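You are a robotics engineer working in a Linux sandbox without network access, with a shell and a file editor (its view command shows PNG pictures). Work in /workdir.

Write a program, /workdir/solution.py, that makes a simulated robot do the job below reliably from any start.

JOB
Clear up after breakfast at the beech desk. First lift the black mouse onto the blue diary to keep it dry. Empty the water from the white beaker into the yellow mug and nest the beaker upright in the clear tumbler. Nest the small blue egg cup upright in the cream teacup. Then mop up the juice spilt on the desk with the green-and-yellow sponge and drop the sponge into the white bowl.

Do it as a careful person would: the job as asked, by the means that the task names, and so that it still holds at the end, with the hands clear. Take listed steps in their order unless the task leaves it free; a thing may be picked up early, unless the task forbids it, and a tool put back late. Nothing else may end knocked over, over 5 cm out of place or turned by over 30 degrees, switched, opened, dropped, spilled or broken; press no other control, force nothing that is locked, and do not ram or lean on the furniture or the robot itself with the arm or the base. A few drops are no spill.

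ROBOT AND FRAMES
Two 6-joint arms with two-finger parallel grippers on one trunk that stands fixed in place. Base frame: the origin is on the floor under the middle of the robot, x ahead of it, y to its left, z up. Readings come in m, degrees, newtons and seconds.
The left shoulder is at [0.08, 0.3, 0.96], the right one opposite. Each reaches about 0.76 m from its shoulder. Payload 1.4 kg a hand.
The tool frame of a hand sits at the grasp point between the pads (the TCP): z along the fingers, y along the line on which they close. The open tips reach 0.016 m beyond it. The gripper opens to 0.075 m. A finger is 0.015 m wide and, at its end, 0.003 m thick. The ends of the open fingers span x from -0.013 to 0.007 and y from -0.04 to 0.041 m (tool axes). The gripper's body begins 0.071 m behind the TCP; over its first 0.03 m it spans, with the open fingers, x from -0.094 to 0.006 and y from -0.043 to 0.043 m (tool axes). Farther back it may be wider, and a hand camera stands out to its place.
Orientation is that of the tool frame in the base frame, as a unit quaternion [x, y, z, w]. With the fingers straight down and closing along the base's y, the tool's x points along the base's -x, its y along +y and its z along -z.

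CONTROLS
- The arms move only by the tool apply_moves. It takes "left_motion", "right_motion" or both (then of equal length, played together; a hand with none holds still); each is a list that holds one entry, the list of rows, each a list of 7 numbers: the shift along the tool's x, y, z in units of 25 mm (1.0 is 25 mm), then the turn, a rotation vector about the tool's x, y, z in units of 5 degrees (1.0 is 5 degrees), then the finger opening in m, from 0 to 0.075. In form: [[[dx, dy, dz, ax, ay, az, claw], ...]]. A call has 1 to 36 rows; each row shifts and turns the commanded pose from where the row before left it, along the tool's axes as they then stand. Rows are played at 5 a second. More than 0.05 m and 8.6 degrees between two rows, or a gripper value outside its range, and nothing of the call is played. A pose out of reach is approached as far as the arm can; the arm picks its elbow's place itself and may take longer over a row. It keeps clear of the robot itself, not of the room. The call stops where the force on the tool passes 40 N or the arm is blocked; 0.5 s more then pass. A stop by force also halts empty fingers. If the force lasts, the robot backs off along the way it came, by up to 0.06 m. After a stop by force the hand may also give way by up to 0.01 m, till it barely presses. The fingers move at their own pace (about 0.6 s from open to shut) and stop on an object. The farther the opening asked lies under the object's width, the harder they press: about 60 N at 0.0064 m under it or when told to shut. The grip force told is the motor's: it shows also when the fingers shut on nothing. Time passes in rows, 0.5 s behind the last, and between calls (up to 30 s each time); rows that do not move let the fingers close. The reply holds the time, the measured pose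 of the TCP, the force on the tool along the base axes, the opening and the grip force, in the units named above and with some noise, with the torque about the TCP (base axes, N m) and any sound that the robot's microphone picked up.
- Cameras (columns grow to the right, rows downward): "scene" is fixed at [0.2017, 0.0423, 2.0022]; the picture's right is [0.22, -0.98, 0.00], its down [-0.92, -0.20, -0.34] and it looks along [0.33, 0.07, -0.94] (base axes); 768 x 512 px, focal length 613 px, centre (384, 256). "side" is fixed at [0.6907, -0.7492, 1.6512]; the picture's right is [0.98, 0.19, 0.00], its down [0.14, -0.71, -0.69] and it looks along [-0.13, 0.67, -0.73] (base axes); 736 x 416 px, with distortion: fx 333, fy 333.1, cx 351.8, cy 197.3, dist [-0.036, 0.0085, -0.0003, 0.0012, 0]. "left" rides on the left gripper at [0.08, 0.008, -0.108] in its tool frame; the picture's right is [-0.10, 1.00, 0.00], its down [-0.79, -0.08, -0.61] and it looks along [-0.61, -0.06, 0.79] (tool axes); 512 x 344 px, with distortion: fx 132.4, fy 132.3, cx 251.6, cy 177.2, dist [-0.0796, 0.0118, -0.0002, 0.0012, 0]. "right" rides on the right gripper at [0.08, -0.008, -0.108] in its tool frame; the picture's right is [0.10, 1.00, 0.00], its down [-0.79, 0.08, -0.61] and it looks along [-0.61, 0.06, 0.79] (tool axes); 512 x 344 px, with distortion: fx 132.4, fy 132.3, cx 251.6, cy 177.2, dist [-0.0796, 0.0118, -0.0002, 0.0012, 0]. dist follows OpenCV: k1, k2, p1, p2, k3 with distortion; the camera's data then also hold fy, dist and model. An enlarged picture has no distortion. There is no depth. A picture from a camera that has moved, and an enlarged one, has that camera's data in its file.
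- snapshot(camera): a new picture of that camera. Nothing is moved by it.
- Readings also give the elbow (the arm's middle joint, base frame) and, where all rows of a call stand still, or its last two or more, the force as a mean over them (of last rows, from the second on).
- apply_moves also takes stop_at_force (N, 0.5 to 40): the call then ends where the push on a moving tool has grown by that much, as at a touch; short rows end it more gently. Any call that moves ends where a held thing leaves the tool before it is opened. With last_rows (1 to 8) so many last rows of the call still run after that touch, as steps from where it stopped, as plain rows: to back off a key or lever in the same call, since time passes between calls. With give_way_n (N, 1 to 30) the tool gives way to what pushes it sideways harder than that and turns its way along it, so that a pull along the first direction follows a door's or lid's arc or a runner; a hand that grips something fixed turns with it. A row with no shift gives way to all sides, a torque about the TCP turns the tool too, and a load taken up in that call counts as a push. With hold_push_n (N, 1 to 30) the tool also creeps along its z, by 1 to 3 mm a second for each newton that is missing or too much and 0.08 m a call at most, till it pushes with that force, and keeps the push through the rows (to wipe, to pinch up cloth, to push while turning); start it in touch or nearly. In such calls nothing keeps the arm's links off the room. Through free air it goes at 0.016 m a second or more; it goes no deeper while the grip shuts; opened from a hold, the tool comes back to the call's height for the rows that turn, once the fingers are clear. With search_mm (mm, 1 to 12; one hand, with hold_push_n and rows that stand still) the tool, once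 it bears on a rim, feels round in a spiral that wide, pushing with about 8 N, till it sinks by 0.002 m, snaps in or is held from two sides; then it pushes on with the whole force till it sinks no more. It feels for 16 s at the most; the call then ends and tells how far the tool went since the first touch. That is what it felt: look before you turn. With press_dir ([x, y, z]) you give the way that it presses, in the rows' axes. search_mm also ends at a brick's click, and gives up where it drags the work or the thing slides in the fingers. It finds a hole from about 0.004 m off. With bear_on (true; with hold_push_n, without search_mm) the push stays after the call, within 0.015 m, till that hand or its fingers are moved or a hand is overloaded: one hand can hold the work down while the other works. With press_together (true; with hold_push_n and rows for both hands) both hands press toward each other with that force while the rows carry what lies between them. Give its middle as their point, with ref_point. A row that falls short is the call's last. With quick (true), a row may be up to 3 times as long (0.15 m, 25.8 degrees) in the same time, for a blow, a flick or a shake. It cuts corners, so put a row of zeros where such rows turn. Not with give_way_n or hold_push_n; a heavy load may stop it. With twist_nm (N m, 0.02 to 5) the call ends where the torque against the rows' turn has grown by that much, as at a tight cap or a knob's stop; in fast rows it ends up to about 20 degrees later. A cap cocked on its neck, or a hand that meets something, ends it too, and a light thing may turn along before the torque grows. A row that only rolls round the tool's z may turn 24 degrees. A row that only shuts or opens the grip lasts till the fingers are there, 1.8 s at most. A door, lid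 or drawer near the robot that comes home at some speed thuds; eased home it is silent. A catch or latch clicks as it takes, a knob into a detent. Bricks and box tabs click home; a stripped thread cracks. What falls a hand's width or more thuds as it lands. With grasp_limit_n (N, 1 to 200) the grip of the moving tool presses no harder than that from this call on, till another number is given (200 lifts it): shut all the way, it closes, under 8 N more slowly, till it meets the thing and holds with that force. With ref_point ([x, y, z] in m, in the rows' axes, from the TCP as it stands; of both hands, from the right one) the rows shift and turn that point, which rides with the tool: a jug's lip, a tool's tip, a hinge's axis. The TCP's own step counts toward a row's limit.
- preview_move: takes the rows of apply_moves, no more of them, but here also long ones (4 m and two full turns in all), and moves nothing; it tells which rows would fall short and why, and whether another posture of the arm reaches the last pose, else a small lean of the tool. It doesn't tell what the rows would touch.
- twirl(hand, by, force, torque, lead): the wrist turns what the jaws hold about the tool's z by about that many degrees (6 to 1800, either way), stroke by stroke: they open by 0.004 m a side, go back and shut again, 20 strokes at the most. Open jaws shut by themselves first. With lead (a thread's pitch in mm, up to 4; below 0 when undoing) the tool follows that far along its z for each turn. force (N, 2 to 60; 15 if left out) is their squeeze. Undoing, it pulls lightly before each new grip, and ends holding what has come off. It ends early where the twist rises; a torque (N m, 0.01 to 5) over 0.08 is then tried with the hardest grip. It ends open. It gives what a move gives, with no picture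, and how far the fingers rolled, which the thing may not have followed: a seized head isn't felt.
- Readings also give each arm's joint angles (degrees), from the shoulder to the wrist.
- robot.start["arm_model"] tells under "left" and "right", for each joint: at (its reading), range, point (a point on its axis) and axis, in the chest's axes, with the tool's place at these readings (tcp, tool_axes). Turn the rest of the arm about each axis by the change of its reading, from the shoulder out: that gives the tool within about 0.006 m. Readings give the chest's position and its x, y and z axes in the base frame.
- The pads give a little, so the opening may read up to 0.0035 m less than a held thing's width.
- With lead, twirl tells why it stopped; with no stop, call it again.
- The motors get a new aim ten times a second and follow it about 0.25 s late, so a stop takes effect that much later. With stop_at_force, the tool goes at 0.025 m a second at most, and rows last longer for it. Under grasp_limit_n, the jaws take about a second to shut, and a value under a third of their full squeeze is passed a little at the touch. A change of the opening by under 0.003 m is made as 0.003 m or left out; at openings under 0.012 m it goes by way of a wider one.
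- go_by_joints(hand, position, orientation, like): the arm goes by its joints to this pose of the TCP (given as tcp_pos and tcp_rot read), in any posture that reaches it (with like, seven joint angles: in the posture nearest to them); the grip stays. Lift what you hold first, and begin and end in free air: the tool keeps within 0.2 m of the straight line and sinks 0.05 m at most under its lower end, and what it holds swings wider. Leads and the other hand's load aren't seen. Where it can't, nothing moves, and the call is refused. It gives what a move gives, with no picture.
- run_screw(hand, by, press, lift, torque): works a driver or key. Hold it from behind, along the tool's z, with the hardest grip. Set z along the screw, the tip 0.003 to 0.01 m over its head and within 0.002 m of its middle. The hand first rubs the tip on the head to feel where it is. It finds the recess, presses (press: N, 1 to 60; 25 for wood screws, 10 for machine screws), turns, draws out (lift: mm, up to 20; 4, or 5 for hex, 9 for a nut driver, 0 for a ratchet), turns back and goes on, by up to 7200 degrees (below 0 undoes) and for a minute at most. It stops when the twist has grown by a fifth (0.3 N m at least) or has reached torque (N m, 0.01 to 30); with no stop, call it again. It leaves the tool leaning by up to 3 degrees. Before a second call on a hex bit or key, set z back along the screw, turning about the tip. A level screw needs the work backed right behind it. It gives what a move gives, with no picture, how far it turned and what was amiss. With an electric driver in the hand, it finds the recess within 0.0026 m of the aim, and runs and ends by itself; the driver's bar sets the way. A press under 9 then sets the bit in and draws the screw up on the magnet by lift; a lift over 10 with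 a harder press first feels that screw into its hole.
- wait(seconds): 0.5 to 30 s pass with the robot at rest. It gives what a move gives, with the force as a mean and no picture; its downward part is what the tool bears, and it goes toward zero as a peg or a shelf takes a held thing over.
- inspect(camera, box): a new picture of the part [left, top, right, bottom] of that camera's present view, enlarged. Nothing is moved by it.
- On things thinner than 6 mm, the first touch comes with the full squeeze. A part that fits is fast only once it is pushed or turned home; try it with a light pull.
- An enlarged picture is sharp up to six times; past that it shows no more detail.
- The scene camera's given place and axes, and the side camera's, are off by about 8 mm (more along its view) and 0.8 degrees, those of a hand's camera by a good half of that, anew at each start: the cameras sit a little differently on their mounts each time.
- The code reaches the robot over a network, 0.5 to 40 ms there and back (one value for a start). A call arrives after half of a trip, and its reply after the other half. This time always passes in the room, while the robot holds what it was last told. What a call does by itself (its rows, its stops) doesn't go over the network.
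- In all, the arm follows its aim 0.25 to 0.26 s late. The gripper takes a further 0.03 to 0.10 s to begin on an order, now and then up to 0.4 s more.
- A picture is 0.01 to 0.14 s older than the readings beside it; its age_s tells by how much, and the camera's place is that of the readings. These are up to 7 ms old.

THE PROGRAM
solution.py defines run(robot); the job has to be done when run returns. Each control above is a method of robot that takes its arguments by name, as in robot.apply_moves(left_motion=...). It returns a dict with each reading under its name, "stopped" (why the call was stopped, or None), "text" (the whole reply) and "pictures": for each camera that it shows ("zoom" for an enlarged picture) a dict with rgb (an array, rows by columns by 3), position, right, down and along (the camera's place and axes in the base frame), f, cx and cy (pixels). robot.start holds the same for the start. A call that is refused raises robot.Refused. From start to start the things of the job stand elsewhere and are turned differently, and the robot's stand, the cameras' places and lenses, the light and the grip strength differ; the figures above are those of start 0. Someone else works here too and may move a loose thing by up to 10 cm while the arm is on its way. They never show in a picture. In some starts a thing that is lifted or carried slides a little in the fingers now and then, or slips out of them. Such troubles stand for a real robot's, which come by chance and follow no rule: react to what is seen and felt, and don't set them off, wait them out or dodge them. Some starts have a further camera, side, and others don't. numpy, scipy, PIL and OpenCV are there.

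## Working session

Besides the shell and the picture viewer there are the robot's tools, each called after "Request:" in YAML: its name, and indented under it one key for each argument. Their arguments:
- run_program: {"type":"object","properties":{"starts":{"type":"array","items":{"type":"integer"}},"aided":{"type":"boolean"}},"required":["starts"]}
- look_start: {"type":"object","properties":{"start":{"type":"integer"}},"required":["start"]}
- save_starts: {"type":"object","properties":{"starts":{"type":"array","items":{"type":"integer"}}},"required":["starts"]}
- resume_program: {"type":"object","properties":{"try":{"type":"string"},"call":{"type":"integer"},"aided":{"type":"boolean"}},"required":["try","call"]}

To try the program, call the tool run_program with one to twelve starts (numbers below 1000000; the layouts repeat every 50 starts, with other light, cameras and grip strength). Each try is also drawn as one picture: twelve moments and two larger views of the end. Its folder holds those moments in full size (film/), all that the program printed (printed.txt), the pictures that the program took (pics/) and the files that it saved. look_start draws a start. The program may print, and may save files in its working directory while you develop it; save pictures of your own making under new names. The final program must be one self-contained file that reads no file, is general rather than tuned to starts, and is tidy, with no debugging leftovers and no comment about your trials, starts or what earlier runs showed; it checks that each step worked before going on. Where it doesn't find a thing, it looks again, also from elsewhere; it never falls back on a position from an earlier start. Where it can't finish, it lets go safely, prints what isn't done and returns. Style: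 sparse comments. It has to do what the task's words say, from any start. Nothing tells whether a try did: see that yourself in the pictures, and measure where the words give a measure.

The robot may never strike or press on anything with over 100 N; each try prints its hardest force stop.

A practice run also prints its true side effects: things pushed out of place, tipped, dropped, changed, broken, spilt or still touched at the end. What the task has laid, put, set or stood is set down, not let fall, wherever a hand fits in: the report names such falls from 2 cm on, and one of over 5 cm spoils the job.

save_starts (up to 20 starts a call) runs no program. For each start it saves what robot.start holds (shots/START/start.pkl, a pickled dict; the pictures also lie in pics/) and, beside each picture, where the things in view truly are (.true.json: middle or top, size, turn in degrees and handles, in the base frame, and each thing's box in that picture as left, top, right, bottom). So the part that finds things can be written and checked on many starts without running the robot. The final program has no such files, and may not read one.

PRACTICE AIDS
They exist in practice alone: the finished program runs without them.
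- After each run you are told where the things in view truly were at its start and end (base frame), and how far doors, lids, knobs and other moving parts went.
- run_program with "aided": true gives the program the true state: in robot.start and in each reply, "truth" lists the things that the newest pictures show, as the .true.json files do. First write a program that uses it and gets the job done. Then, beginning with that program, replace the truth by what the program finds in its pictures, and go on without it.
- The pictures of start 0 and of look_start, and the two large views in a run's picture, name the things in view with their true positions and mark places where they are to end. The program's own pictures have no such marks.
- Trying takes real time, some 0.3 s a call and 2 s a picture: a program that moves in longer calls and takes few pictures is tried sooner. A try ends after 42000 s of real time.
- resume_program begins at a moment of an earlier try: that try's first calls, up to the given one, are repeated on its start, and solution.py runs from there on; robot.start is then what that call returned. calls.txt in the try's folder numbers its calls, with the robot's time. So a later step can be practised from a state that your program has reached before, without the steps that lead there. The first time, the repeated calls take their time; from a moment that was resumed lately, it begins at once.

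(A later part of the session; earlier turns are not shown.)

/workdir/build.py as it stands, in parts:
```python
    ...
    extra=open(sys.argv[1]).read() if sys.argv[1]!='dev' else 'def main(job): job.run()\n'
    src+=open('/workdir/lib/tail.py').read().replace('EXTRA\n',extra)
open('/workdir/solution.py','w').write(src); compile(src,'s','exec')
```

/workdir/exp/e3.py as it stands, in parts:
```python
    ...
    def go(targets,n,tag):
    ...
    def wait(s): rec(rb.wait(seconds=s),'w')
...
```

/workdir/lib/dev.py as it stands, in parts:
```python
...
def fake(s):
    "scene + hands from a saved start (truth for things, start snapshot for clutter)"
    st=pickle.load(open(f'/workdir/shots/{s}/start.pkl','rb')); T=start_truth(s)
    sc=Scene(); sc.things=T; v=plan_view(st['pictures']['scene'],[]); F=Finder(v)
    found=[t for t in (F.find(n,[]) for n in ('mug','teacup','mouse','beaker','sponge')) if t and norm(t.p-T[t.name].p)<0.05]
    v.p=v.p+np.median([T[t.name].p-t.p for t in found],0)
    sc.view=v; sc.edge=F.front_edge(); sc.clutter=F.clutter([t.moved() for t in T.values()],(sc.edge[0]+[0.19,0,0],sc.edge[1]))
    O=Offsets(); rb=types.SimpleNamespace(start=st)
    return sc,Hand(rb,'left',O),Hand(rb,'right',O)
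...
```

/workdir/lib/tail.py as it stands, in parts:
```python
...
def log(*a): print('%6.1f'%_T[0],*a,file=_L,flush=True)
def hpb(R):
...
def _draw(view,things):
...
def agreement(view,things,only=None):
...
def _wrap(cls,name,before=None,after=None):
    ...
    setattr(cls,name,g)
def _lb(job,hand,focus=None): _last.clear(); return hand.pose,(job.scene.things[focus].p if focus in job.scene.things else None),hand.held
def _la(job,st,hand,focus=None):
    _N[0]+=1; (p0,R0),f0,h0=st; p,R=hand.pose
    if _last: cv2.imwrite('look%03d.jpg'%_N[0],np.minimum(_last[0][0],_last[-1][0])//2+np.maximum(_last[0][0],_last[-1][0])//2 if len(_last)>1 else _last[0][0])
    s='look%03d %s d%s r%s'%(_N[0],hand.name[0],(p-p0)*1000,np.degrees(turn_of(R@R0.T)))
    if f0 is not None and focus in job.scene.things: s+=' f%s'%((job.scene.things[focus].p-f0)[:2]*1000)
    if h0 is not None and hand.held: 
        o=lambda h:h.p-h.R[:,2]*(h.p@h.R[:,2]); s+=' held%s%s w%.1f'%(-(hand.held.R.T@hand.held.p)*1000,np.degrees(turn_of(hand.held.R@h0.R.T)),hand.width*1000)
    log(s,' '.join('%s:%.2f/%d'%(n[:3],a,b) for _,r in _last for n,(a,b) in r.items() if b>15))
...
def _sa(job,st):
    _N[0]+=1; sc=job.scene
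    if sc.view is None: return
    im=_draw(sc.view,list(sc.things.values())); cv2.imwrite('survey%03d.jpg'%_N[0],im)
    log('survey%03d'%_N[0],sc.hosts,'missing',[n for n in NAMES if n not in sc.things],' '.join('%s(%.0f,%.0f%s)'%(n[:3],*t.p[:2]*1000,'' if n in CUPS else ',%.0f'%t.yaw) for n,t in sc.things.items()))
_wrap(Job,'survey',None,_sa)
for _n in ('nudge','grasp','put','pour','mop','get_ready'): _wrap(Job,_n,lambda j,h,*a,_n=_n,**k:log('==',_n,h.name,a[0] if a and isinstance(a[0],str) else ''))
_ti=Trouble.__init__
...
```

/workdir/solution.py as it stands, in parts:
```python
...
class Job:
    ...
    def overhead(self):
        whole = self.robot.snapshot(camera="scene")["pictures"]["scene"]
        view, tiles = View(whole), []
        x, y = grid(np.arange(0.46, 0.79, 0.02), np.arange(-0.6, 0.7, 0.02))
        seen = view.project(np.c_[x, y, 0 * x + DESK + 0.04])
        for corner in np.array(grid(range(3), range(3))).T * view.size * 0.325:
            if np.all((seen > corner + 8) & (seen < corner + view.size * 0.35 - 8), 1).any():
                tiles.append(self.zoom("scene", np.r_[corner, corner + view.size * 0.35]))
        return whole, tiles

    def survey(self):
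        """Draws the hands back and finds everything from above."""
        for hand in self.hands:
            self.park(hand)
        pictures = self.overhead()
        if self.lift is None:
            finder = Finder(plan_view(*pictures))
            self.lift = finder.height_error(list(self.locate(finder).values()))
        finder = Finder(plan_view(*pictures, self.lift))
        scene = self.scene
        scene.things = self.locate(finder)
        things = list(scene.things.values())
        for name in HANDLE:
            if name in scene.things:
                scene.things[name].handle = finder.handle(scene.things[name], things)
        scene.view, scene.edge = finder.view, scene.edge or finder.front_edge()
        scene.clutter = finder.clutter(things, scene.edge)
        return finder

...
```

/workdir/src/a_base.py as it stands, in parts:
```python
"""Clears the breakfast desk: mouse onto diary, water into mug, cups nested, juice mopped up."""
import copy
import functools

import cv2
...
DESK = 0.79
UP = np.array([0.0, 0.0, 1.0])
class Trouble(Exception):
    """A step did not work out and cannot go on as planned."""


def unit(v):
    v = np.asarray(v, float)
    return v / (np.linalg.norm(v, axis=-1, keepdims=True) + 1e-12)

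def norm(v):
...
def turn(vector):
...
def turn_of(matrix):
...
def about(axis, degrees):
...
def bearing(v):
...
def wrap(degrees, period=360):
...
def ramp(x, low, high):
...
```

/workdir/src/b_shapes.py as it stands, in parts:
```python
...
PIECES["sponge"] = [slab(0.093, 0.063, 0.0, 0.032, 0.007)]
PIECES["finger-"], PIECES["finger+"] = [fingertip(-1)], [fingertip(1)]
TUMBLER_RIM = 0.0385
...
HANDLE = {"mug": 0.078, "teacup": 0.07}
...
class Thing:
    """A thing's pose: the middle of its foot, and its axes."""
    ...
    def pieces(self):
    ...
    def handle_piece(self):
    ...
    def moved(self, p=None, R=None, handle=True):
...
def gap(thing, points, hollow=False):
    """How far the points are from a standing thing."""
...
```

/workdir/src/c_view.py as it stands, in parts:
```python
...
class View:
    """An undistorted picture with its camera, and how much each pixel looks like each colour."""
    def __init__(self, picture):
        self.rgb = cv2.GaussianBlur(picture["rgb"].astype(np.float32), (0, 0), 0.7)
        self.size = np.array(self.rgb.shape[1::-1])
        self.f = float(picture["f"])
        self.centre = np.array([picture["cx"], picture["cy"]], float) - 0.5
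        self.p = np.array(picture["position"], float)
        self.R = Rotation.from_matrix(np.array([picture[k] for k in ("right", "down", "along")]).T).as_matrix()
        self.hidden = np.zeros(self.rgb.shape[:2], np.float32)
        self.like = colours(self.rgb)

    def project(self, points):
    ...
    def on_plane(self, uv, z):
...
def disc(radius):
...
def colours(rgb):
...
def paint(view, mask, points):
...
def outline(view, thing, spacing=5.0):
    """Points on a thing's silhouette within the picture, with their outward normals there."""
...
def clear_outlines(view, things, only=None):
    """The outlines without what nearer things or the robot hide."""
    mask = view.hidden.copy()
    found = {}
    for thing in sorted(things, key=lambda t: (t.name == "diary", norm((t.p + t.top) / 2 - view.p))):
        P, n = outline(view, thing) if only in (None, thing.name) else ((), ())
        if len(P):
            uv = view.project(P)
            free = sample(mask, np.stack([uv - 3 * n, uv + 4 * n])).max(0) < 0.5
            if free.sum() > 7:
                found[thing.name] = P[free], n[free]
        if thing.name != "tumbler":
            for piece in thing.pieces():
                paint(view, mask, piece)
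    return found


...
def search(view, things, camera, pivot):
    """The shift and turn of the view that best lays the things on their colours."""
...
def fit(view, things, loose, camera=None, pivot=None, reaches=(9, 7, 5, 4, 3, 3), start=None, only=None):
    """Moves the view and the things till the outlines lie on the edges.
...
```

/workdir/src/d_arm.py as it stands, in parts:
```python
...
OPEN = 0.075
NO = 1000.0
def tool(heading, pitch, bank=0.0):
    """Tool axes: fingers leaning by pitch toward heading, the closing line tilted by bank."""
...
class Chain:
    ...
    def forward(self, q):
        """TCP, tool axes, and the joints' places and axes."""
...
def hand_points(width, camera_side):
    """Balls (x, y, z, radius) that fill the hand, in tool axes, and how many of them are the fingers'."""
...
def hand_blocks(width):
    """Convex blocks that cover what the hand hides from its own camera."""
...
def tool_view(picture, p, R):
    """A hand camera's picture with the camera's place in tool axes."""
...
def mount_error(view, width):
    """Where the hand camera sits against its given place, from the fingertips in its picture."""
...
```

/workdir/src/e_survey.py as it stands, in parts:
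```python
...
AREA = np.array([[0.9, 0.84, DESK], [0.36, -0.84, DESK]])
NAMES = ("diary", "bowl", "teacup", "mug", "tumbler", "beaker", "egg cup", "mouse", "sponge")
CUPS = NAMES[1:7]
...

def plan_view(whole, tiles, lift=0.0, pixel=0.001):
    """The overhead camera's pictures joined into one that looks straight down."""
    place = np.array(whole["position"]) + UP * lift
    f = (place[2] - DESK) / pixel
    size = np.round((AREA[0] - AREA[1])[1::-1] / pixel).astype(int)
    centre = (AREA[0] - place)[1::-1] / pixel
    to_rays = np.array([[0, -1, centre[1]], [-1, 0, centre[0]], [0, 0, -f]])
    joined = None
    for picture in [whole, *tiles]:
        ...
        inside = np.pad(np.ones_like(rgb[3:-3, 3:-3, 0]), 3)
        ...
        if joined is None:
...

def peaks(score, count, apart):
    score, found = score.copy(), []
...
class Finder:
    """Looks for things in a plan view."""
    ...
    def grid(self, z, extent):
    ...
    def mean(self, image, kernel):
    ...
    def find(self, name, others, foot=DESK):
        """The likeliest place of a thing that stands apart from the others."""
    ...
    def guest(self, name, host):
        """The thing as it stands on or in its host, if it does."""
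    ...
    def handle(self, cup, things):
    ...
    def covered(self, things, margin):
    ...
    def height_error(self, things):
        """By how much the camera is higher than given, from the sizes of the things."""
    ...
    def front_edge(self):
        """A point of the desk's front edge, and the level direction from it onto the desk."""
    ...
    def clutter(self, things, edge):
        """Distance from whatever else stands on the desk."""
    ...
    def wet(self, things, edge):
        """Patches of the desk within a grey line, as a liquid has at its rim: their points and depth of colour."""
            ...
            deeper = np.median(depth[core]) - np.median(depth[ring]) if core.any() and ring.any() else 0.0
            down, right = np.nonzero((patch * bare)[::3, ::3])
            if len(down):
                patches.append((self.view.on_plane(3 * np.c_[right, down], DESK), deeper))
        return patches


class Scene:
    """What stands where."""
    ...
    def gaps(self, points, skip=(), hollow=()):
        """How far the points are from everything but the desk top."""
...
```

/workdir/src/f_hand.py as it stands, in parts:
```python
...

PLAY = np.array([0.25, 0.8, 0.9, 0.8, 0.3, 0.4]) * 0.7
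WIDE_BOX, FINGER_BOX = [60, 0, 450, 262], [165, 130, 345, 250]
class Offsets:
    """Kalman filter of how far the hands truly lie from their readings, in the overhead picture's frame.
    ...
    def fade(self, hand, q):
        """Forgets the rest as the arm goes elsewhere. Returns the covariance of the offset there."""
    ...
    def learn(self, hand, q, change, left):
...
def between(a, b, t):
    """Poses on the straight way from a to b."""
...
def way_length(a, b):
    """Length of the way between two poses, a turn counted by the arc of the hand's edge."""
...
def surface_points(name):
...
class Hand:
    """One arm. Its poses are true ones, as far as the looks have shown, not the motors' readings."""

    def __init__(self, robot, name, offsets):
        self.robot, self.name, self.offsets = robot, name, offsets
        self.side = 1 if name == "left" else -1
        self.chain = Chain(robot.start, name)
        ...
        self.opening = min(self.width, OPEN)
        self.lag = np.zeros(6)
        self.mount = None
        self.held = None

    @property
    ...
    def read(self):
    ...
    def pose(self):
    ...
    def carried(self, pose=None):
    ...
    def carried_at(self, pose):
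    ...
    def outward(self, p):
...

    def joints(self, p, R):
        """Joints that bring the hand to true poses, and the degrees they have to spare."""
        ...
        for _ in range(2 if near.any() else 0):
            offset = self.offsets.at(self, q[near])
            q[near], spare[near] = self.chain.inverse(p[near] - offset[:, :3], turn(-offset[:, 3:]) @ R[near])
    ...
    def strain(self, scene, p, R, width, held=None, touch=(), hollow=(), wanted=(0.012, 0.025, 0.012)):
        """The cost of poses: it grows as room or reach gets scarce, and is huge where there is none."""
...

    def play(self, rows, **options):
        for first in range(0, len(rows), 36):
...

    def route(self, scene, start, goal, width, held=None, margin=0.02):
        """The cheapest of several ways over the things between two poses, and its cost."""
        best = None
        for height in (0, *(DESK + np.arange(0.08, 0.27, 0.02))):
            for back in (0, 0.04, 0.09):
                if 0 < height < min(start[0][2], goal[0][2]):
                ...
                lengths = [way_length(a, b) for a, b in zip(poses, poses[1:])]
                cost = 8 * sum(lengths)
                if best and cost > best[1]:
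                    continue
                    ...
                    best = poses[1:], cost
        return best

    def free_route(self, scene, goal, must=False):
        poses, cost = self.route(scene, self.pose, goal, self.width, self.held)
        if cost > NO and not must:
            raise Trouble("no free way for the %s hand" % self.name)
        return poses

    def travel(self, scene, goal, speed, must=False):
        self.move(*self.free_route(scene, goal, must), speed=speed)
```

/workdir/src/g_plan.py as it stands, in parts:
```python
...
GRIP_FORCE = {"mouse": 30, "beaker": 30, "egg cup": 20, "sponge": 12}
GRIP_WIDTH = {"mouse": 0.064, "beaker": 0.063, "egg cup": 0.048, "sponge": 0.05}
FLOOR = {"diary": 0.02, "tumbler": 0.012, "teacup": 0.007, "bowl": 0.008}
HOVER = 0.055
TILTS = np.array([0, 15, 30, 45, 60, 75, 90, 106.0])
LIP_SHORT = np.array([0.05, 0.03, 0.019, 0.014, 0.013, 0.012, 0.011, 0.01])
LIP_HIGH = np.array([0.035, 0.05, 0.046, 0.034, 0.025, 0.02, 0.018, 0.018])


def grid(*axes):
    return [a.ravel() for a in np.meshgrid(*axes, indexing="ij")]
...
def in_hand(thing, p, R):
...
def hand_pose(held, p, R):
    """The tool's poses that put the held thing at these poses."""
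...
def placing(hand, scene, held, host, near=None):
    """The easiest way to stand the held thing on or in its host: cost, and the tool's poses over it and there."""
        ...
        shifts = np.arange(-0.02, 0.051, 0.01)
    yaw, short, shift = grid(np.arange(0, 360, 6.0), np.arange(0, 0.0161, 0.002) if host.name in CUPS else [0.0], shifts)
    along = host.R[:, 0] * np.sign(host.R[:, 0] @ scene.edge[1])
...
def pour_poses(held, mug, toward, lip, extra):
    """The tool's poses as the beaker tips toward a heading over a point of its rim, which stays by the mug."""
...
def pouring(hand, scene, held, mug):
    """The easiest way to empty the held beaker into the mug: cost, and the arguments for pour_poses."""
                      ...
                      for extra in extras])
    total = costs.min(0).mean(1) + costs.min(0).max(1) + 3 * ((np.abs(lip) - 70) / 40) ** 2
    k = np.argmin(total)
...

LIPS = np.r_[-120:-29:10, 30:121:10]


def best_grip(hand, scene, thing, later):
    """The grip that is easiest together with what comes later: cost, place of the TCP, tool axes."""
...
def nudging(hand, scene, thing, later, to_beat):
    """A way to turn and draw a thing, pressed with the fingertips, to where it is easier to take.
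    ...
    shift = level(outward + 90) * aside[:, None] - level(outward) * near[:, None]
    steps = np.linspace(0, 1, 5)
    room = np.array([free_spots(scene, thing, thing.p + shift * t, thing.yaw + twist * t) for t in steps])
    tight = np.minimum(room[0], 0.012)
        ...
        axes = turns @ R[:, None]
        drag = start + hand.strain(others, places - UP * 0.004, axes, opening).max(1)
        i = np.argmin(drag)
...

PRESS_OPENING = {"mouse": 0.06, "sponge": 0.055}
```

View /workdir/view/a.png

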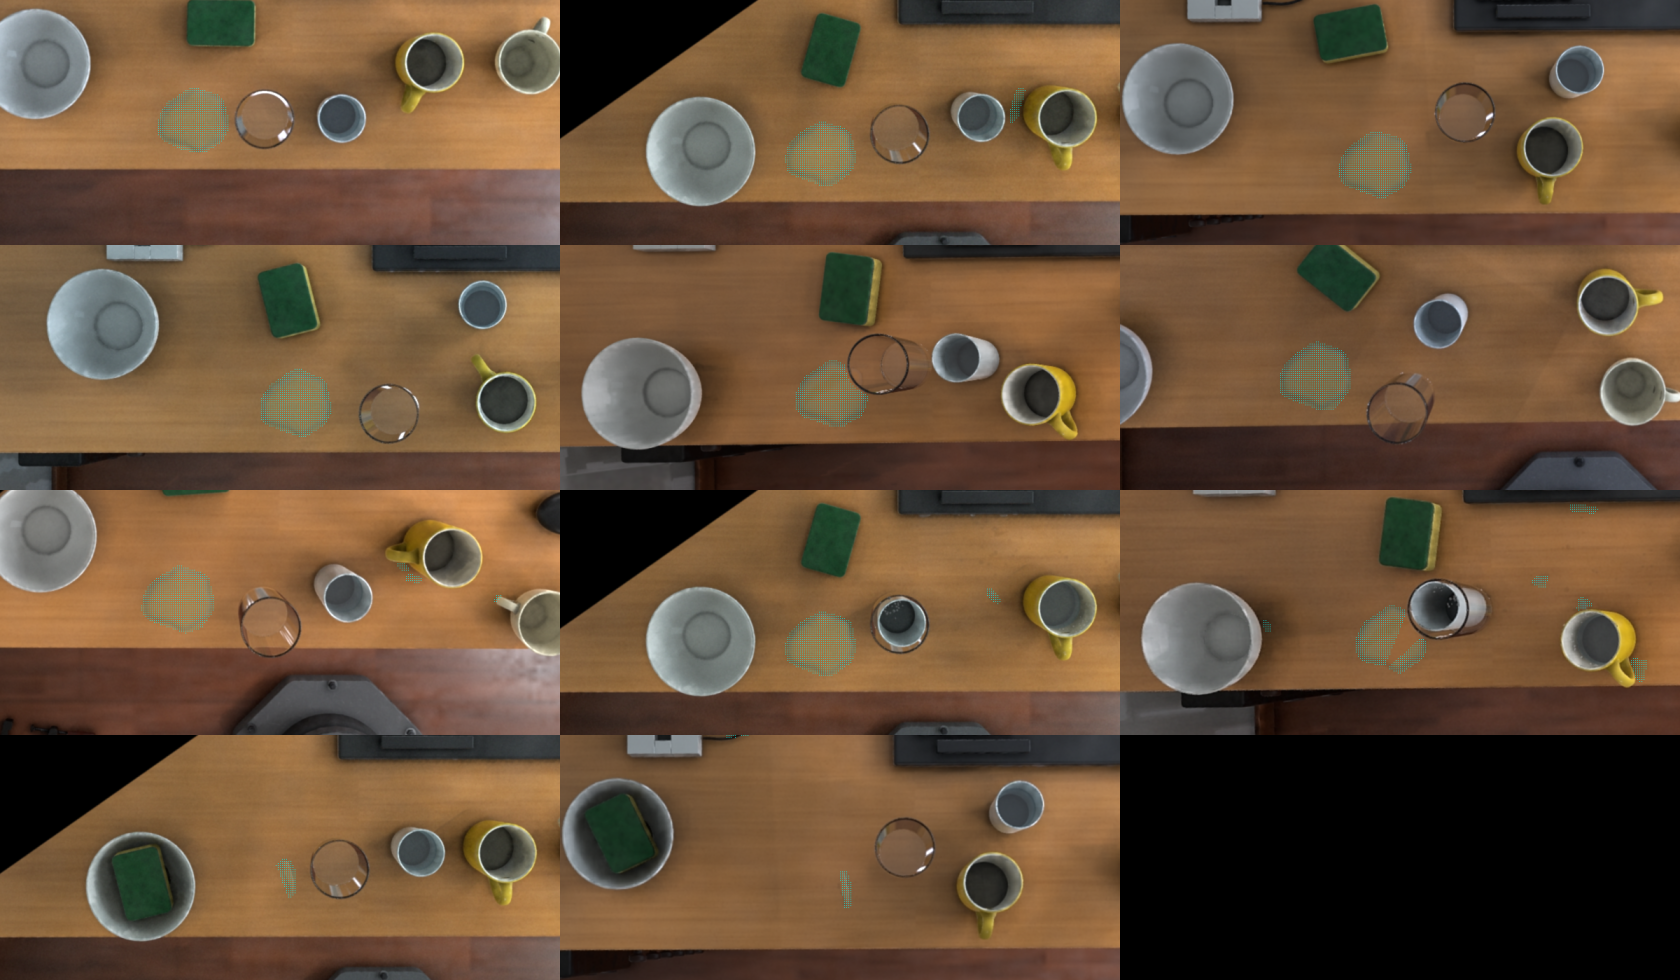

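```bash
cd /workdir && grep -h -E "look|==|grip" runs/008_start12/log.txt | cut -c1-190; cat /tmp/pl2.py
```

```text
   4.1 == get_ready right 
  10.9 look002 r d[  7.5 -23.2 -10. ] r[-2.5  3.2  2.2] egg:1.00/35 tea:0.97/29 mug:0.83/53 mou:0.83/25 bea:0.98/18 spo:0.84/17 dia:0.96/65 tum:0.54/90
  10.9 == grasp right mouse
  13.3 look003 r d[ 1.5  6.9 -0.1] r[0.1 0.9 0. ] f[ 0.2 -0.1] egg:1.00/57 mou:0.98/55 tea:0.91/69 dia:0.92/30
  16.1 look004 r d[ 1.9 -1.7  0.4] r[ 0.1 -0.2 -0.1] f[-0.   0.4] egg:1.00/61 mou:0.97/54 tea:0.90/68 dia:0.95/63
  19.4 look005 r d[ 0.1 -0.5  0.4] r[ 0.  -0.  -0.1] f[0.1 0.2] egg:1.00/62 mou:0.97/53 tea:0.92/69 dia:0.95/50
  20.9 look006 r d[-0.1 -0.9 -0.2] r[-0.1 -0.  -0. ] f[0.1 0.2] egg:1.00/63 mou:0.97/53 tea:0.92/69 dia:0.94/53
  22.6 look007 r d[0.6 0.  0.9] r[0.1 0.  0. ] f[-0.1 -0. ] egg:1.00/69 mou:0.87/44 tea:0.97/34 dia:0.91/72
  24.0   grip r 0.0 -> 64.5 F 28.4
  25.5 look008 r d[-0.4 -0.2 -2.1] r[ 0.  0. -0.] held[ 2.4 -0.5 25.5][0.  0.7 1.1] w64.5 mou:0.89/39 egg:1.00/68 tea:0.89/57 dia:0.93/60
  25.5 == put right diary
  28.4 look009 r d[0.6 2.8 1.3] r[ 0.1 -0.1  0.2] f[ 0.1 -1.5] held[-2.6 -1.5 35.7][-0.   9.9  0.7] w64.5 mou:0.81/40 egg:0.93/56 tea:1.00/25 dia:1.00/88
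  31.1 look010 r d[ 0.3  0.1 -1.8] r[-0.1  0.1 -0. ] f[ 0.  -0.1] held[-0.7 -1.1 32.5][-0.4 -3.6 -0.3] w64.5 mou:0.92/38 egg:0.92/55 tea:0.91/22 dia:1.00/92
  33.7   grip r 75.0 -> 74.5 F 0.0
  38.4 == get_ready left 
  43.5 look012 l d[-13.7  -5.2 -10.2] r[ 0.9  3.1 -0.6] bow:1.00/62 bea:0.80/33 spo:0.70/25 mug:0.81/49 tea:0.87/17 tum:0.72/90
  43.5 == grasp left beaker
  46.9 look013 l d[ 5.3  3.  -2.2] r[ 0.5  0.1 -0. ] f[-0.6  0.7] bea:0.92/90 mug:0.85/75 tum:0.72/45
  50.5 look014 l d[-0.6  0.4 -0.5] r[-0.   0.2 -0.2] f[0.  1.2] bea:0.93/80 mug:0.81/67
  51.9 look015 l d[1.3 1.7 0.6] r[0.  0.2 0.1] f[ 0.2 -0.9] bea:0.94/65 mug:0.75/55
  53.5   grip l 0.0 -> 61.9 F 28.4
  55.0 look016 l d[-1.3  1.2 -1.6] r[0.1 0.3 0.3] held[-0.5 -0.1 82.9][-0.1  1.2  0.1] w61.9 bea:0.99/63 spo:0.87/17 mug:0.86/53
  61.4 look017 l d[-0.5 -2.8  0.3] r[-0.  -0.3 -0.5] f[ 0.7 -0.1] held[ 1.  -0.5 82.4][ 0.1 -0.8 -0.4] w61.9 bea:0.97/64 mug:0.77/52 egg:0.85/38 tea:0.68/31 spo:0.50/34 tum:0.77/90
  64.1 look018 l d[-1.4 -1.1 -0.7] r[-0.5 -0.1 -0.5] f[-0.8  0. ] held[-0.7 -0.4 82.9][-0.   1.5  0.1] w61.9 bea:0.97/63 mug:0.84/60 egg:0.90/37 tea:0.71/22 spo:0.42/33
  67.4 look019 l d[ 0.6  1.3 -1.8] r[ 0.1 -0.1  0.2] f[-0.6 -0.2] held[-0.7 -0.4 82.2][ 0.1 -0.2 -0.1] w61.9 bea:0.99/63 mug:0.85/57 egg:0.93/32 tea:0.79/26 spo:0.43/34
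  69.2 look020 l d[0.8 0.8 1.2] r[-0.1 -0.   0.1] f[-0.3 -0.4] held[-0.1 -0.7 82.8][-0.  -0.5 -0.1] w61.9 bea:0.97/63 mug:0.89/55 egg:0.88/34 tea:0.69/24 spo:0.40/31
  72.1 look021 l d[-2.3 -2.7 -1.1] r[ 0.2  0.2 -0.2] held[-0.6 -0.6 82.8][ 0.2  0.4 -0.2] w61.9 bea:0.96/63 mug:0.68/43 egg:0.96/62 tea:0.69/18 spo:0.41/32
  74.4 look022 l d[ 0.1 -0.2  1.3] r[ 0.3 -0.1  0.3] held[-0.4 -0.7 83.1][ 0.  -0.4 -0.1] w61.9 bea:0.97/63 mug:0.69/41 egg:0.94/43 dia:0.84/19
  76.7 look023 l d[ 0.6 -0.  -0.4] r[-0.1  0.2  0.2] held[-0.9 -0.5 83.2][ 0.1  0.4 -0.2] w61.9 bea:0.95/63 mug:0.61/36 egg:0.95/45 dia:0.84/18
  78.7 look024 l d[ 0.4 -0.3  0.3] r[-0.1 -0.2  0.1] held[-1.5 -0.4 83.3][ 0.1  0.6 -0.2] w61.7 bea:0.95/63 mug:0.64/37 egg:0.89/36 dia:0.78/22
  81.6 look025 l d[-0.1 -2.   0.5] r[ 0.1 -0.1  0.1] held[ 0.2 -0.1 83.5][-0.2 -1.8  0.5] w61.5 bea:0.92/63 mug:0.76/26 egg:0.91/25 dia:0.65/54
  87.3 == put left tumbler
  91.1 look026 l d[-1.2 -1.1  0.5] r[-0.2  0.  -0.3] f[0.1 0.8] held[ 0.6 -0.6 82.5][-0.1 -0.4  0.2] w61.5 bea:0.97/63 mug:0.87/69 spo:0.63/47 tea:0.71/16 egg:0.89/30 tum:1.00/47
  92.6 look027 l d[0.4 0.1 1.4] r[-0.   0.1 -0.1] f[0.1 0.1] held[ 1.  -0.4 82.3][ 0.1 -0.2 -0.3] w61.5 bea:0.95/63 spo:0.62/61 mug:0.86/61 tea:0.69/22 tum:0.98/60
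  94.4 look028 l d[0.3 0.5 0.3] r[-0.  -0.   0.1] f[-0.3 -0.2] held[ 0.8 -0.4 82.5][-0.   0.2  0.1] w61.5 bea:0.98/63 spo:0.71/59 mug:0.87/61 tea:0.67/23 tum:0.96/57
  98.8 look029 l d[-0.2  0.4 -1.3] r[0.1 0.6 0. ] f[0. 0.] held[-0.1 -0.4 83. ][-0.2  0.9  0.2] w61.5 bea:0.90/64 spo:0.62/50 mug:0.76/59
 100.4 look030 l d[ 0.1 -0.1 -0.3] r[0.1 0.2 0.1] f[0. 0.] held[ 0.1 -0.5 82.8][-0.1  0.  -0.1] w61.5 bea:0.97/64 spo:0.57/51 mug:0.73/59
 103.2   grip l 70.5 -> 70.6 F 0.1
 107.9 == get_ready right 
 107.9 == grasp right egg cup
 111.7 look032 r d[1.7 2.1 0.8] r[0.  0.1 0.2] f[0.  1.1] egg:0.96/47 tea:0.89/37 dia:0.59/88
 113.2 look033 r d[0.7 0.2 0.5] r[ 0.1 -0.  -0.1] f[-0.1  0.3] egg:0.96/50 tea:0.92/31 dia:0.67/95
 114.6 look034 r d[-0.2  0.   1. ] r[ 0.1 -0.1 -0.1] f[0.2 0. ] egg:0.99/50 tea:0.75/27 dia:0.64/88
 117.8   grip r 0.0 -> 47.7 F 16.6
 119.3 look035 r d[-0.1 -0.2 -2. ] r[-0.2  0.2 -0.1] held[-2.1 -0.  50.9][-0.4 -0.4  0.3] w47.7 egg:0.92/35 tea:0.92/32 dia:0.66/99
 119.3 == put right teacup
 122.2 look036 r d[-0.5 -2.7 -0.2] r[-0.3 -0.3  0.1] f[-0.6  2.5] held[ 0.   0.1 49.1][ 0.4  0.  -0.5] w47.7 egg:0.99/35 tea:0.96/48 mug:1.00/31 spo:0.68/27
 125.5 look037 r d[-0.1  0.3 -1.1] r[-0.2  0.1  0. ] f[0.5 0.3] held[ 0.   0.3 49.2][ 0.1 -0.3 -0.1] w47.7 egg:0.99/36 tea:0.96/51 mug:1.00/19 spo:0.61/27
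 128.9 look038 r d[0.3 0.1 0.4] r[ 0.1 -0.1  0. ] f[-0.2  0.2] held[ 0.7  0.4 48.7][-0.1  0.4  0.1] w47.7 egg:0.97/36 tea:0.94/51 mug:1.00/27 spo:0.68/28
 132.1 look039 r d[ 0.  -0.   0.4] r[ 0. -0. -0.] f[0.1 0. ] held[ 0.1  0.1 49.5][-0. -1. -0.] w47.7 egg:1.00/35 tea:0.96/51 mug:1.00/23 spo:0.66/26
 135.3 look040 r d[ 0.6 -0.3  0.9] r[ 0.1  0.1 -0.3] f[-0.9 -0.1] held[ 0.1  0.1 49.5][0. 0. 0.] w47.7 egg:0.34/46 tea:0.84/45 spo:0.56/23
 138.1   grip r 56.7 -> 56.7 F 0.1
import sys; sys.path.insert(0,'lib'); from dev import *
import time
for s in range(int(sys.argv[1]),int(sys.argv[2])):
    sc,L,Rr=fake(s); T=sc.things; line=''; t0=time.time()
    for n,host,H in (('mouse','diary',Rr),('sponge','bowl',L)):
        def later(h,o,held): return placing(h,o,held,T[host])[0]
        c,p,R=best_grip(H,sc,T[n],later)
        if c<7: continue
        c2,o,ps=nudging(H,sc,T[n],later,c)
        line+=' | %s %5.1f->%5.1f'%(n[:3],c,c2)
        if ps: h,pi,b=hpb(ps[0][1]); h2=hpb(ps[-1][1])[0]; line+=' h%4.0f tw%4.0f p%2.0f d%s'%(h-H.outward(ps[0][0]),wrap(h2-h),pi,((ps[-1][0]-ps[0][0])[:2]*1000).astype(int))
    if line: print(s,line,'%.0fs'%(time.time()-t0))
```

```bash
cd /workdir && cp -r src /tmp/src_old && python3 - <<'E'
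def sub(path,a,b,new):
    s=open(path).read(); i=s.index(a); j=s.index(b,i) if b else len(s); open(path,'w').write(s[:i]+new+s[j:])
def rep(path,old,new):
    s=open(path).read(); assert s.count(old)==1,(path,old,s.count(old)); open(path,'w').write(s.replace(old,new))
f='src/f_hand.py'
rep(f,'PLAY = np.array([0.25, 0.8, 0.9, 0.8, 0.3, 0.4]) * 0.7','PLAY = np.array([0.24, 0.72, 0.38, 0.3, 0.28, 0.22])')
rep(f,'''    """One arm. Its poses are true ones, as far as the looks have shown, not the motors' readings."""
''','''    """One arm. Its poses are true ones, as far as the looks have shown, not the motors' readings.

    aim holds the commanded joints, rest where friction leaves them, and bias what the readings show beyond that.
    """
''')
rep(f,'''        self.lag = np.zeros(6)
        self.mount = None
        self.held = None
''','''        self.mount = self.held = self.held_width = None
        self.restart()

    def restart(self):
        self.aim = self.rest = self.q
        self.bias, self.gain = np.zeros(6), 1.0
''')
rep(f,'def joints(self, p, R):','def joints(self, p, R, bias=0.0):')
rep(f,'offset = self.offsets.at(self, q[near])','offset = self.offsets.at(self, q[near]) + bias')
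sub(f,'    def play(self','    def route(self','''    def play(self, aims, **options):
        """Commands these joints, one row for each."""
        places, axes = self.chain.forward(np.array([self.aim, *aims]))[:2]
        rows = []
        for a, b in zip(zip(places, axes), zip(places[1:], axes[1:])):
            rotation = turn_of(a[1].T @ b[1])
            count = int(max(norm(b[0] - a[0]) / 0.049, np.degrees(norm(rotation)) / 8.5)) + 1
            for R in between(a, b, np.arange(count) / count)[1]:
                rows.append([*((b[0] - a[0]) @ R / 0.025 / count), *(np.degrees(rotation) / 5 / count), self.opening])
        for first in range(0, len(rows), 36):
            motion = {self.name + "_motion": [np.array(rows[first:first + 36]).tolist()]}
            self.reading = self.robot.apply_moves(**motion, **options)
            if self.reading["stopped"]:
                self.restart()
                raise Trouble("the %s hand was stopped: %s" % (self.name, self.reading["stopped"]))
        for self.aim in aims:
            self.rest = np.clip(self.rest, self.aim - PLAY, self.aim + PLAY)
        if self.held and self.width < 0.55 * self.held_width:
            raise Trouble("the %s has slipped out" % self.held.name)

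    def way(self, poses, speed):
        """Joints, one set for each row, along the poses; it starts and ends gently."""
        (p, R), offset = self.chain.forward(self.rest)[:2], self.offsets.at(self, self.rest) + self.bias
        poses = [(p + offset[:3], turn(offset[3:]) @ R), *poses]
        along = np.cumsum([0] + [way_length(a, b) + 1e-6 for a, b in zip(poses, poses[1:])])
        cruise = along[-1] / speed / 0.2
        ease = min(cruise, 3)
        count = max(int(np.ceil(cruise + ease)), 3)
        pace = np.minimum(np.minimum(np.arange(1, count + 1), np.arange(count, 0, -1)), ease + 1)
        at = np.cumsum(pace) / pace.sum() * along[-1]
        legs = np.clip(np.searchsorted(along, at) - 1, 0, len(poses) - 2)
        steps = [between(poses[k], poses[k + 1], (s - along[k]) / (along[k + 1] - along[k])) for k, s in zip(legs, at)]
        q = self.joints(np.array([s[0] for s in steps]), np.array([s[1] for s in steps]), self.bias)[0]
        return np.clip(q, self.chain.low + PLAY, self.chain.high - PLAY)

    def move(self, *poses, speed=0.15, pressing=False):
        """Goes through the poses, with the joints' play taken up ahead."""
        lead, before, aims = self.aim - self.rest, self.rest, []
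        for q in self.way(poses, speed):
            lead = np.clip(lead + np.clip(8 * (q - before), -PLAY, PLAY), -PLAY, PLAY)
            aims.append(q + lead)
            before = q
        self.play(aims)
        if not pressing:
            (p, R), (read_p, read_R) = self.chain.forward(self.rest)[:2], self.read
            news = np.r_[read_p - p, turn_of(read_R @ R.T)] - self.bias
            self.bias = self.bias + news * (0.8 if norm(news[:3]) > 0.009 else self.gain)
            self.gain = max(self.gain / (1 + self.gain), 0.35)

    def rise(self, height, speed=0.1):
        p, R = self.pose
        self.move((p + UP * height, R), speed=speed)

    def grip(self, opening, **options):
        """Moves the fingers, with the joints eased so that the hand does not creep meanwhile."""
        self.play([(self.aim + self.rest) / 2, self.rest])
        self.opening, self.gain = float(np.clip(opening, 0, OPEN)), 0.6
        self.play([self.rest] * 2, **options)

    def lowest(self, R, held):
        """How far the hand and its load reach below the TCP."""
        balls = hand_points(OPEN, self.side)[0]
        points = np.r_[balls[:, :3], surface_points(held.name) @ held.R.T + held.p] if held else balls[:, :3]
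        return float(np.max(-points @ R[2]))

''')
rep(f,'''        best = None
        for height in (0, *(DESK + np.arange(0.08, 0.27, 0.02))):''','''        best = None
        over_all = DESK + 0.115 + max(self.lowest(start[1], held), self.lowest(goal[1], held))
        for height in (0, *(DESK + np.arange(0.08, 0.27, 0.02))):''')
rep(f,'''                cost = 8 * sum(lengths)
''','''                cost = 8 * sum(lengths) + 25 * lengths[1] * ramp(over_all - min(p[2] for p, _ in corners), 0, 0.06)
''')
c='src/c_view.py'
rep(c,'''        P, n = outline(view, thing) if only in (None, thing.name) else ((), ())
''','''        for piece in thing.handle_piece():
            paint(view, mask, piece)
        P, n = outline(view, thing) if only in (None, thing.name) else ((), ())
''')
g='src/g_plan.py'
rep(g,'FLOOR = {"diary": 0.02, "tumbler": 0.012, "teacup": 0.007, "bowl": 0.008}','''PRESS_OPENING = {"mouse": 0.06, "sponge": 0.055}
FLOOR = {"diary": 0.02, "tumbler": 0.012, "teacup": 0.007, "bowl": 0.021, "spot": 0.0}
DROPS = np.r_[0:0.0161:0.002, 0.019, 0.024, 0.03, 0.037]''')
rep(g,'''LIPS = np.r_[-120:-29:10, 30:121:10]


''','')
rep(g,'''LIP_HIGH = np.array([0.035, 0.05, 0.046, 0.034, 0.025, 0.02, 0.018, 0.018])
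''','''LIP_HIGH = np.array([0.035, 0.05, 0.046, 0.034, 0.025, 0.02, 0.018, 0.018])
LIPS = np.r_[-120:-29:10, 30:121:10]
SOLE = np.array([0.038, 0.013])
''')
rep(g,'np.arange(0, 0.0161, 0.002) if host.name in CUPS','DROPS if host.name in CUPS')
rep(g,'3 * ((np.abs(lip) - 70) / 40) ** 2','3 * ((np.abs(lip) - 60) / 40) ** 2')
rep(g,'''    steps = np.linspace(0, 1, 5)
''','''    steps = np.linspace(0, 1, 9)
''')
rep(g,'hand.strain(others, places - UP * 0.004, axes, opening).max(1)','hand.strain(others, places - UP * 0.006, axes, opening, wanted=(0.016, 0.04, 1)).max(1)')
sub(g,'''

PRESS_OPENING = {"mouse": 0.06, "sponge": 0.055}''' if False else '''    return best


PRESS_OPENING''',None,'''    return best


def parking_spot(hand, scene, held, toward, puddle):
    """A free spot on the desk, near a point, where the hand can stand what it holds."""
    x, y = grid(np.arange(0.06, 0.2, 0.015), np.arange(-0.6, 0.6, 0.015))
    spots = scene.edge[0] + scene.edge[1] * x[:, None] + np.cross(UP, scene.edge[1]) * y[:, None]
    room = scene.gaps(spots + UP * 0.015) - held.radius
    if puddle is not None:
        room = np.minimum(room, norm(spots[:, None] - puddle[::7]).min(1) - held.radius + 0.02)
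    costs = 30 * norm(spots - toward) + 10 * ramp(room, 0.06, 0.015) ** 2 + NO * (room < 0.015)
    costs += NO * (norm((spots - hand.chain.base)[:, :2]) > 0.64)
    best = NO / 2, None
    for k in np.argsort(costs)[:30]:
        if costs[k] < best[0]:
            spot = Thing("spot", spots[k])
            best = min(best, (costs[k] + placing(hand, scene, held, spot)[0], spot), key=lambda pair: pair[0])
    return best[1]


def strokes(hand, scene, wet):
    """Strokes across the held sponge's width that cover the wet points: its axes, and its places at their ends."""
    best = NO, None, []
    for yaw in np.arange(0, 360, 15.0):
        R = about(2, yaw)
        flat = (wet @ R)[:, :2]
        lanes, stops = (np.arange(low - 0.8 * half, high + half, 0.006) for low, high, half in zip(flat.min(0), flat.max(0), SOLE))
        places = np.stack(np.broadcast_arrays(lanes[:, None], stops, DESK), -1) @ R.T
        p, axes = hand_pose(hand.held, places, R)
        if hand.joints(p.mean((0, 1)), axes)[1] < 0:
            continue
        cost = hand.strain(scene, p + UP * 0.02, axes, hand.width, hand.held, wanted=(0.018, 0.025, 0.018))
        cost = np.maximum(cost, hand.strain(scene, p, axes, hand.width, wanted=(0.012, 0.025, 1)))
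        runs = [(i, run) for i in range(len(lanes)) for run in np.split(np.arange(len(stops)), np.flatnonzero(cost[i] > 3))]
        runs = [(i, run[cost[i, run] <= 3]) for i, run in runs]
        left, found = np.ones(len(wet), bool), []
        total = (wrap(bearing(np.cross(axes[:, 1], UP)) - hand.outward(wet.mean(0))) / 50) ** 2
        while left.any() and len(found) < 3:
            options = []
            for i, run in runs:
                aside = np.abs(flat[:, 0] - lanes[i])
                under = left & (aside < SOLE[0])
                if len(run):
                    under &= (flat[:, 1] > stops[run[0]] - SOLE[1]) & (flat[:, 1] < stops[run[-1]] + SOLE[1])
                if len(run) and under.any():
                    ends = np.sort([flat[under, 1].min() + SOLE[1] / 2, flat[under, 1].max() - SOLE[1] / 2])
                    ends = np.clip(np.round((ends - stops[0]) / 0.006).astype(int), run[0], run[-1])
                    effort = cost[i, ends[0]:ends[1] + 1].max() / 3 + (aside[under].max() / SOLE[0]) ** 2
                    options.append((effort - 30 * under.sum() / left.sum(), effort, under, places[i, ends]))
            if not options:
                break
            _, effort, under, ends = min(options, key=lambda option: option[0])
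            left, total = left & ~under, total + effort + 1
            found.append(sorted(ends, key=lambda end: end @ scene.edge[1]))
        best = min(best, (total + 60 * left.mean(), R, found), key=lambda plan: plan[0])
    return best[1:]
''')
b='src/b_shapes.py'
rep(b,'PIECES["finger-"]','PIECES["spot"] = [np.zeros((1, 3))]\nPIECES["finger-"]')
E
cat > src/h_job.py <<'E'


# ---------------------------------------------------------------- the job

HOSTS = {"mouse": "diary", "beaker": "tumbler", "egg cup": "teacup", "sponge": "bowl"}
PRESS = 0.012
RELAY = 40.0


class Job:
    def __init__(self, robot):
        self.robot = robot
        self.offsets = Offsets()
        self.hands = [Hand(robot, name, self.offsets) for name in ("left", "right")]
        self.scene = Scene()
        self.lift = None
        self.puddle = self.wet = None
        self.rounds = 0
        self.poured = False
        self.doubts = []

    # -- seeing

    def zoom(self, camera, box):
        return self.robot.inspect(camera=camera, box=[int(v) for v in box])["pictures"]["zoom"]

    def overhead(self):
        whole = self.robot.snapshot(camera="scene")["pictures"]["scene"]
        view, tiles = View(whole), []
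        x, y = grid(np.arange(0.46, 0.79, 0.02), np.arange(-0.6, 0.7, 0.02))
        seen = view.project(np.c_[x, y, 0 * x + DESK + 0.04])
        for corner in np.array(grid(range(3), range(3))).T * view.size * 0.325:
            if np.all((seen > corner + 8) & (seen < corner + view.size * 0.35 - 8), 1).any():
                tiles.append(self.zoom("scene", np.r_[corner, corner + view.size * 0.35]))
        return whole, tiles

    def survey(self):
        """Draws the hands back and finds everything from above."""
        for hand in self.hands:
            self.park(hand)
        pictures = self.overhead()
        if self.lift is None:
            finder = Finder(plan_view(*pictures))
            self.lift = finder.height_error(list(self.locate(finder, {}).values()))
        finder = Finder(plan_view(*pictures, self.lift))
        scene, before = self.scene, self.scene.things
        scene.hosts = {}
        scene.things = self.locate(finder, {})
        self.doubts = [name for name in self.doubts
                       if name in before and name in scene.things and norm(before[name].p - scene.things[name].p) < 0.01]
        scene.view, scene.edge = finder.view, scene.edge or finder.front_edge()
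        scene.clutter = finder.clutter(list(scene.things.values()), scene.edge)
        self.find_juice(finder)

    def locate(self, finder, known):
        """Adds what the finder sees to the things already known."""
        found = dict(known)
        held = [hand.held.name for hand in self.hands if hand.held]
        for name in NAMES:
            if name not in held and name not in found:
                host = found.get(HOSTS.get(name))
                thing = finder.guest(name, host) if host else None
                self.scene.hosts.pop(name, None)
                if thing:
                    self.scene.hosts[name] = host.name
                thing = thing or finder.find(name, list(found.values()))
                if thing:
                    found[name] = thing
        for name in HANDLE:
            if name in found and name not in known:
                found[name].handle = finder.handle(found[name], list(found.values()))
        return found

    def find_juice(self, finder):
        """Finds the puddle and, once it has been mopped, what is left of it."""
        if self.puddle is not None and (self.wet is not None or not self.rounds):
            return
        patches = finder.wet(list(self.scene.things.values()), self.scene.edge)
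        if self.puddle is None:
            self.puddle = self.wet = finder.puddle(patches, list(self.scene.things.values()))
        else:
            near = [points for points, _ in patches if norm(self.puddle - points.mean(0)).min() < 0.02]
            self.wet = np.concatenate([np.zeros((0, 3)), *near])

    def seek(self, found):
        """Looks over the desk with the hands' cameras till found() holds."""
        for y, hand in itertools.product((0.3, 0.1, 0.5), self.hands):
            if found():
                break
            if hand.held is None:
                self.get_ready(hand)
                place = np.array([0.56, hand.side * y, 1.03])
                hand.travel(self.scene, (place, tool(hand.outward(place), 38)), self.pace(hand), must=True)
                finder = Finder(flattened(self.look(hand, check=False)))
                self.scene.things = self.locate(finder, self.scene.things)
                if self.puddle is None:
                    self.find_juice(finder)
                self.park(hand)
        return found()

    def need(self, name):
        if not self.seek(lambda: name in self.scene.things):
            raise Hopeless("the %s is not to be seen" % name)
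        return self.scene.things[name]

    def hand_view(self, hand):
        """The hand camera's picture, placed in tool axes, with the hand itself masked."""
        view = tool_view(self.zoom(hand.name, WIDE_BOX), *hand.read)
        view.p = view.p + hand.mount
        for block in hand_blocks(hand.width):
            paint(view, view.hidden, block)
        return view

    def look_at_load(self, hand, view):
        """Finds how the held thing lies in the fingers: about as before, unless a slide fits much better."""
        best = 0.45, hand.held
        for scale, doubt in ((0.25, 0.0), (1.3, 0.1)):
            seen = copy.copy(view)
            spread = np.diag(np.square([0.006 * scale, 0.001, 0.006 * scale, 0.04 * scale, 0.12 * scale, 0.05 * scale]))
            fit(seen, [hand.held], {}, spread, np.zeros(3), start=search(seen, [hand.held], spread, np.zeros(3)))
            share, size = agreement(seen, [hand.held]).get(hand.held.name, (0, 0))
            if share - doubt > best[0] and size > 20:
                back = view.R @ seen.R.T
                best = share, hand.held.moved(view.p + back @ (hand.held.p - seen.p), back @ hand.held.R)
            if best[0] > 0.85:
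                break
        hand.held = best[1]

    def look(self, hand, focus=None, load=True, check=True):
        """Finds the hand's true pose from the things in its picture, and checks that they have stayed."""
        view = self.hand_view(hand)
        if hand.held:
            if load:
                self.look_at_load(hand, view)
            for piece in hand.held.pieces():
                paint(view, view.hidden, piece)
            view.hidden = cv2.dilate(view.hidden, disc(3))
        spread = self.offsets.fade(hand, hand.q)
        p, R = hand.pose
        place, axes = p + R @ view.p, R @ view.R
        view.p, view.R = place, axes
        things = [thing.moved() for thing in self.scene.things.values()]
        loose = {thing.name: np.array([0.001, 0.001, 0, 0, 0, 0 if thing.name in CUPS else 0.015]) for thing in things}
        for name in loose:
            if name == focus:
                loose[name] *= 2.5
            elif name in self.scene.hosts:
                loose[name] = np.array([0.005] * 3 + [0.08] * 3)
        _, left = fit(view, things, loose, spread, p, start=search(view, things, spread, p))
        shares = agreement(view, things)
        for thing in things if check else ():
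            share, size = shares.get(thing.name, (1, 0))
            if thing.name == focus:
                amiss = share < (0.55, 0.3, 0)[self.doubts.count(focus)]
            else:
                settled = thing.name in (*self.doubts, *self.scene.hosts, *self.scene.hosts.values())
                amiss = share < 0.2 and norm((thing.p - p)[:2]) < 0.13 and not settled
            if amiss and size > 22:
                self.doubts.append(thing.name)
                raise Trouble("the %s is not where it was" % thing.name)
        if sum(share * min(size, 60) for share, size in shares.values()) > 25:
            rotation = view.R @ axes.T
            self.offsets.learn(hand, hand.q, np.r_[view.p - rotation @ (place - p) - p, turn_of(rotation)], left)
            for thing in things:
                if thing.name == focus and shares.get(focus, (0, 0))[0] > 0.4:
                    self.scene.things[focus] = thing
        return view

    def get_ready(self, hand):
        """Finds where the hand's camera sits, and roughly where the hand is."""
        if hand.mount is not None:
            return
        places = np.array([[0.45, hand.side * y, 0.925] for y in np.arange(0.14, 0.5, 0.03)])
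        behind = places[:, None] * [1, 1, 0] + [[x, y, DESK] for x in (0.07, 0.11) for y in (-0.08, 0.08)]
        dark = self.scene.things.get("mouse")
        order = np.abs(np.abs(places[:, 1]) - 0.32) - (10 * np.minimum(gap(dark, behind).min(1), 0.04) if dark else 0)
        best = 0, np.zeros(3)
        for k in np.argsort(order)[:6:2]:
            hand.move((places[k], tool(0, 5)), speed=0.22)
            error, share = mount_error(tool_view(self.zoom(hand.name, FINGER_BOX), *hand.read), hand.width)
            best = max(best, (share, error), key=lambda pair: pair[0])
            if share > 0.6:
                break
        hand.mount = best[1]
        hand.move((np.array([0.53, hand.side * 0.24, 1.0]), tool(-8 * hand.side, 30)), speed=0.22)
        self.look(hand, check=False)

    # -- moving

    def park(self, hand):
        p, R = hand.pose
        goal = np.array([0.3, hand.side * 0.3, 0.96]), tool(0, 15)
        if hand.held:
            goal = np.array([0.35, hand.side * 0.32, 0.97]), about(2, -bearing(np.cross(R[:, 1], UP))) @ R
        if norm(p - goal[0]) < 0.04:
            return
        if self.scene.view is None:
            hand.move(goal, speed=0.22)
        else:
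            hand.travel(self.scene, goal, self.pace(hand), must=True)

    def pace(self, hand):
        if hand.held is None:
            return 0.22
        return 0.09 if hand.held.name == "beaker" and not self.poured else 0.15

    def approach(self, hand, aim, focus):
        """Brings the hand to aim(), with a look on the way if that leads down between things."""
        poses = hand.free_route(self.scene, aim())
        if way_length(*poses[-2:]) > 0.025:
            hand.move(*poses[:-1], speed=self.pace(hand))
            self.look(hand, focus)
            poses = poses[-1:]
        hand.move(*poses[:-1], aim(), speed=min(self.pace(hand), 0.12 if len(poses) == 1 else 1))
        self.look(hand, focus)

    def line_up(self, hand, aim, focus, within=(0.004, 0.002, 0.005), load=True):
        """Goes to aim() till a look finds the hand there: within so much ahead, aside and in height."""
        for _ in range(4):
            hand.move(aim(), speed=0.07)
            self.look(hand, focus, load)
            (p, R), goal = hand.pose, aim()[0]
            miss = np.abs((goal - p) @ about(2, bearing(np.cross(R[:, 1], UP)))) / within
            if miss.max() < 1:
                break
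        if miss.max() > 3:
            raise Trouble("the %s hand does not get to its place" % hand.name)

    def following(self, name, p, R):
        """A pose that goes along with a thing as looks find it more exactly."""
        first = self.scene.things.get(name)

        def aim(lift=0.0):
            if first is None:
                return p + UP * lift, R
            now = self.scene.things[name]
            rotation = now.R @ first.R.T
            return now.p + rotation @ (p - first.p) + UP * lift, rotation @ R
        return aim

    def nudge(self, hand, name, opening, poses):
        aim = self.following(name, *poses[0])
        hand.opening = opening
        self.approach(hand, lambda: aim(0.035), name)
        self.line_up(hand, lambda: aim(0.012), name, (0.005, 0.004, 0.006))
        shift = aim()[0] - poses[0][0] - UP * PRESS
        hand.move((poses[0][0] + shift, poses[0][1]), speed=0.04, pressing=True)
        hand.move(*[(p + shift, R) for p, R in poses[1:]], speed=0.08, pressing=True)
        hand.rise(0.06)

    def take(self, name, later):
        """Picks a thing up, so that what comes later is easy. Returns the hand."""
        for tries_left in range(4, -1, -1):
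            thing = self.need(name)
            plans = []
            for hand in self.hands:
                cost, p, R = best_grip(hand, self.scene, thing, later)
                plans.append((cost, functools.partial(self.grasp, hand, name, p, R), hand))
                if cost > 7 and tries_left and name in PRESS_OPENING and norm((thing.p - hand.chain.base)[:2]) < 0.8:
                    cost, opening, poses = nudging(hand, self.scene, thing, later, cost - 2)
                    if poses:
                        plans.append((cost, functools.partial(self.nudge, hand, name, opening, poses), hand))
            cost, act, hand = min(plans, key=lambda plan: plan[0])
            if cost >= NO / 2:
                raise Hopeless("no hand gets at the %s" % name)
            if hand.mount is None:
                self.get_ready(hand)
                continue
            act()
            if hand.held:
                return hand
            self.survey()
        raise Trouble("the %s would not turn" % name)

    def grasp(self, hand, name, p, R):
        aim = self.following(name, p, R)
        hand.opening = OPEN
        self.approach(hand, lambda: aim(HOVER), name)
        self.line_up(hand, lambda: aim(0.032), name)
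        self.line_up(hand, aim, name, (0.005, 0.003, 0.004))
        hand.grip(0, grasp_limit_n=GRIP_FORCE[name])
        if hand.width < GRIP_WIDTH[name] * (0.4 if name == "sponge" else 0.8):
            raise Trouble("the fingers missed the %s" % name)
        hand.held, hand.held_width = in_hand(self.scene.things.pop(name), *hand.pose), hand.width
        hand.held.p[1] -= (hand.held.p - hand.held.R[:, 2] * (hand.held.p @ hand.held.R[:, 2]))[1]
        self.scene.hosts.pop(name, None)
        hand.rise(0.03, 0.06)
        self.look(hand)

    def put(self, hand, host):
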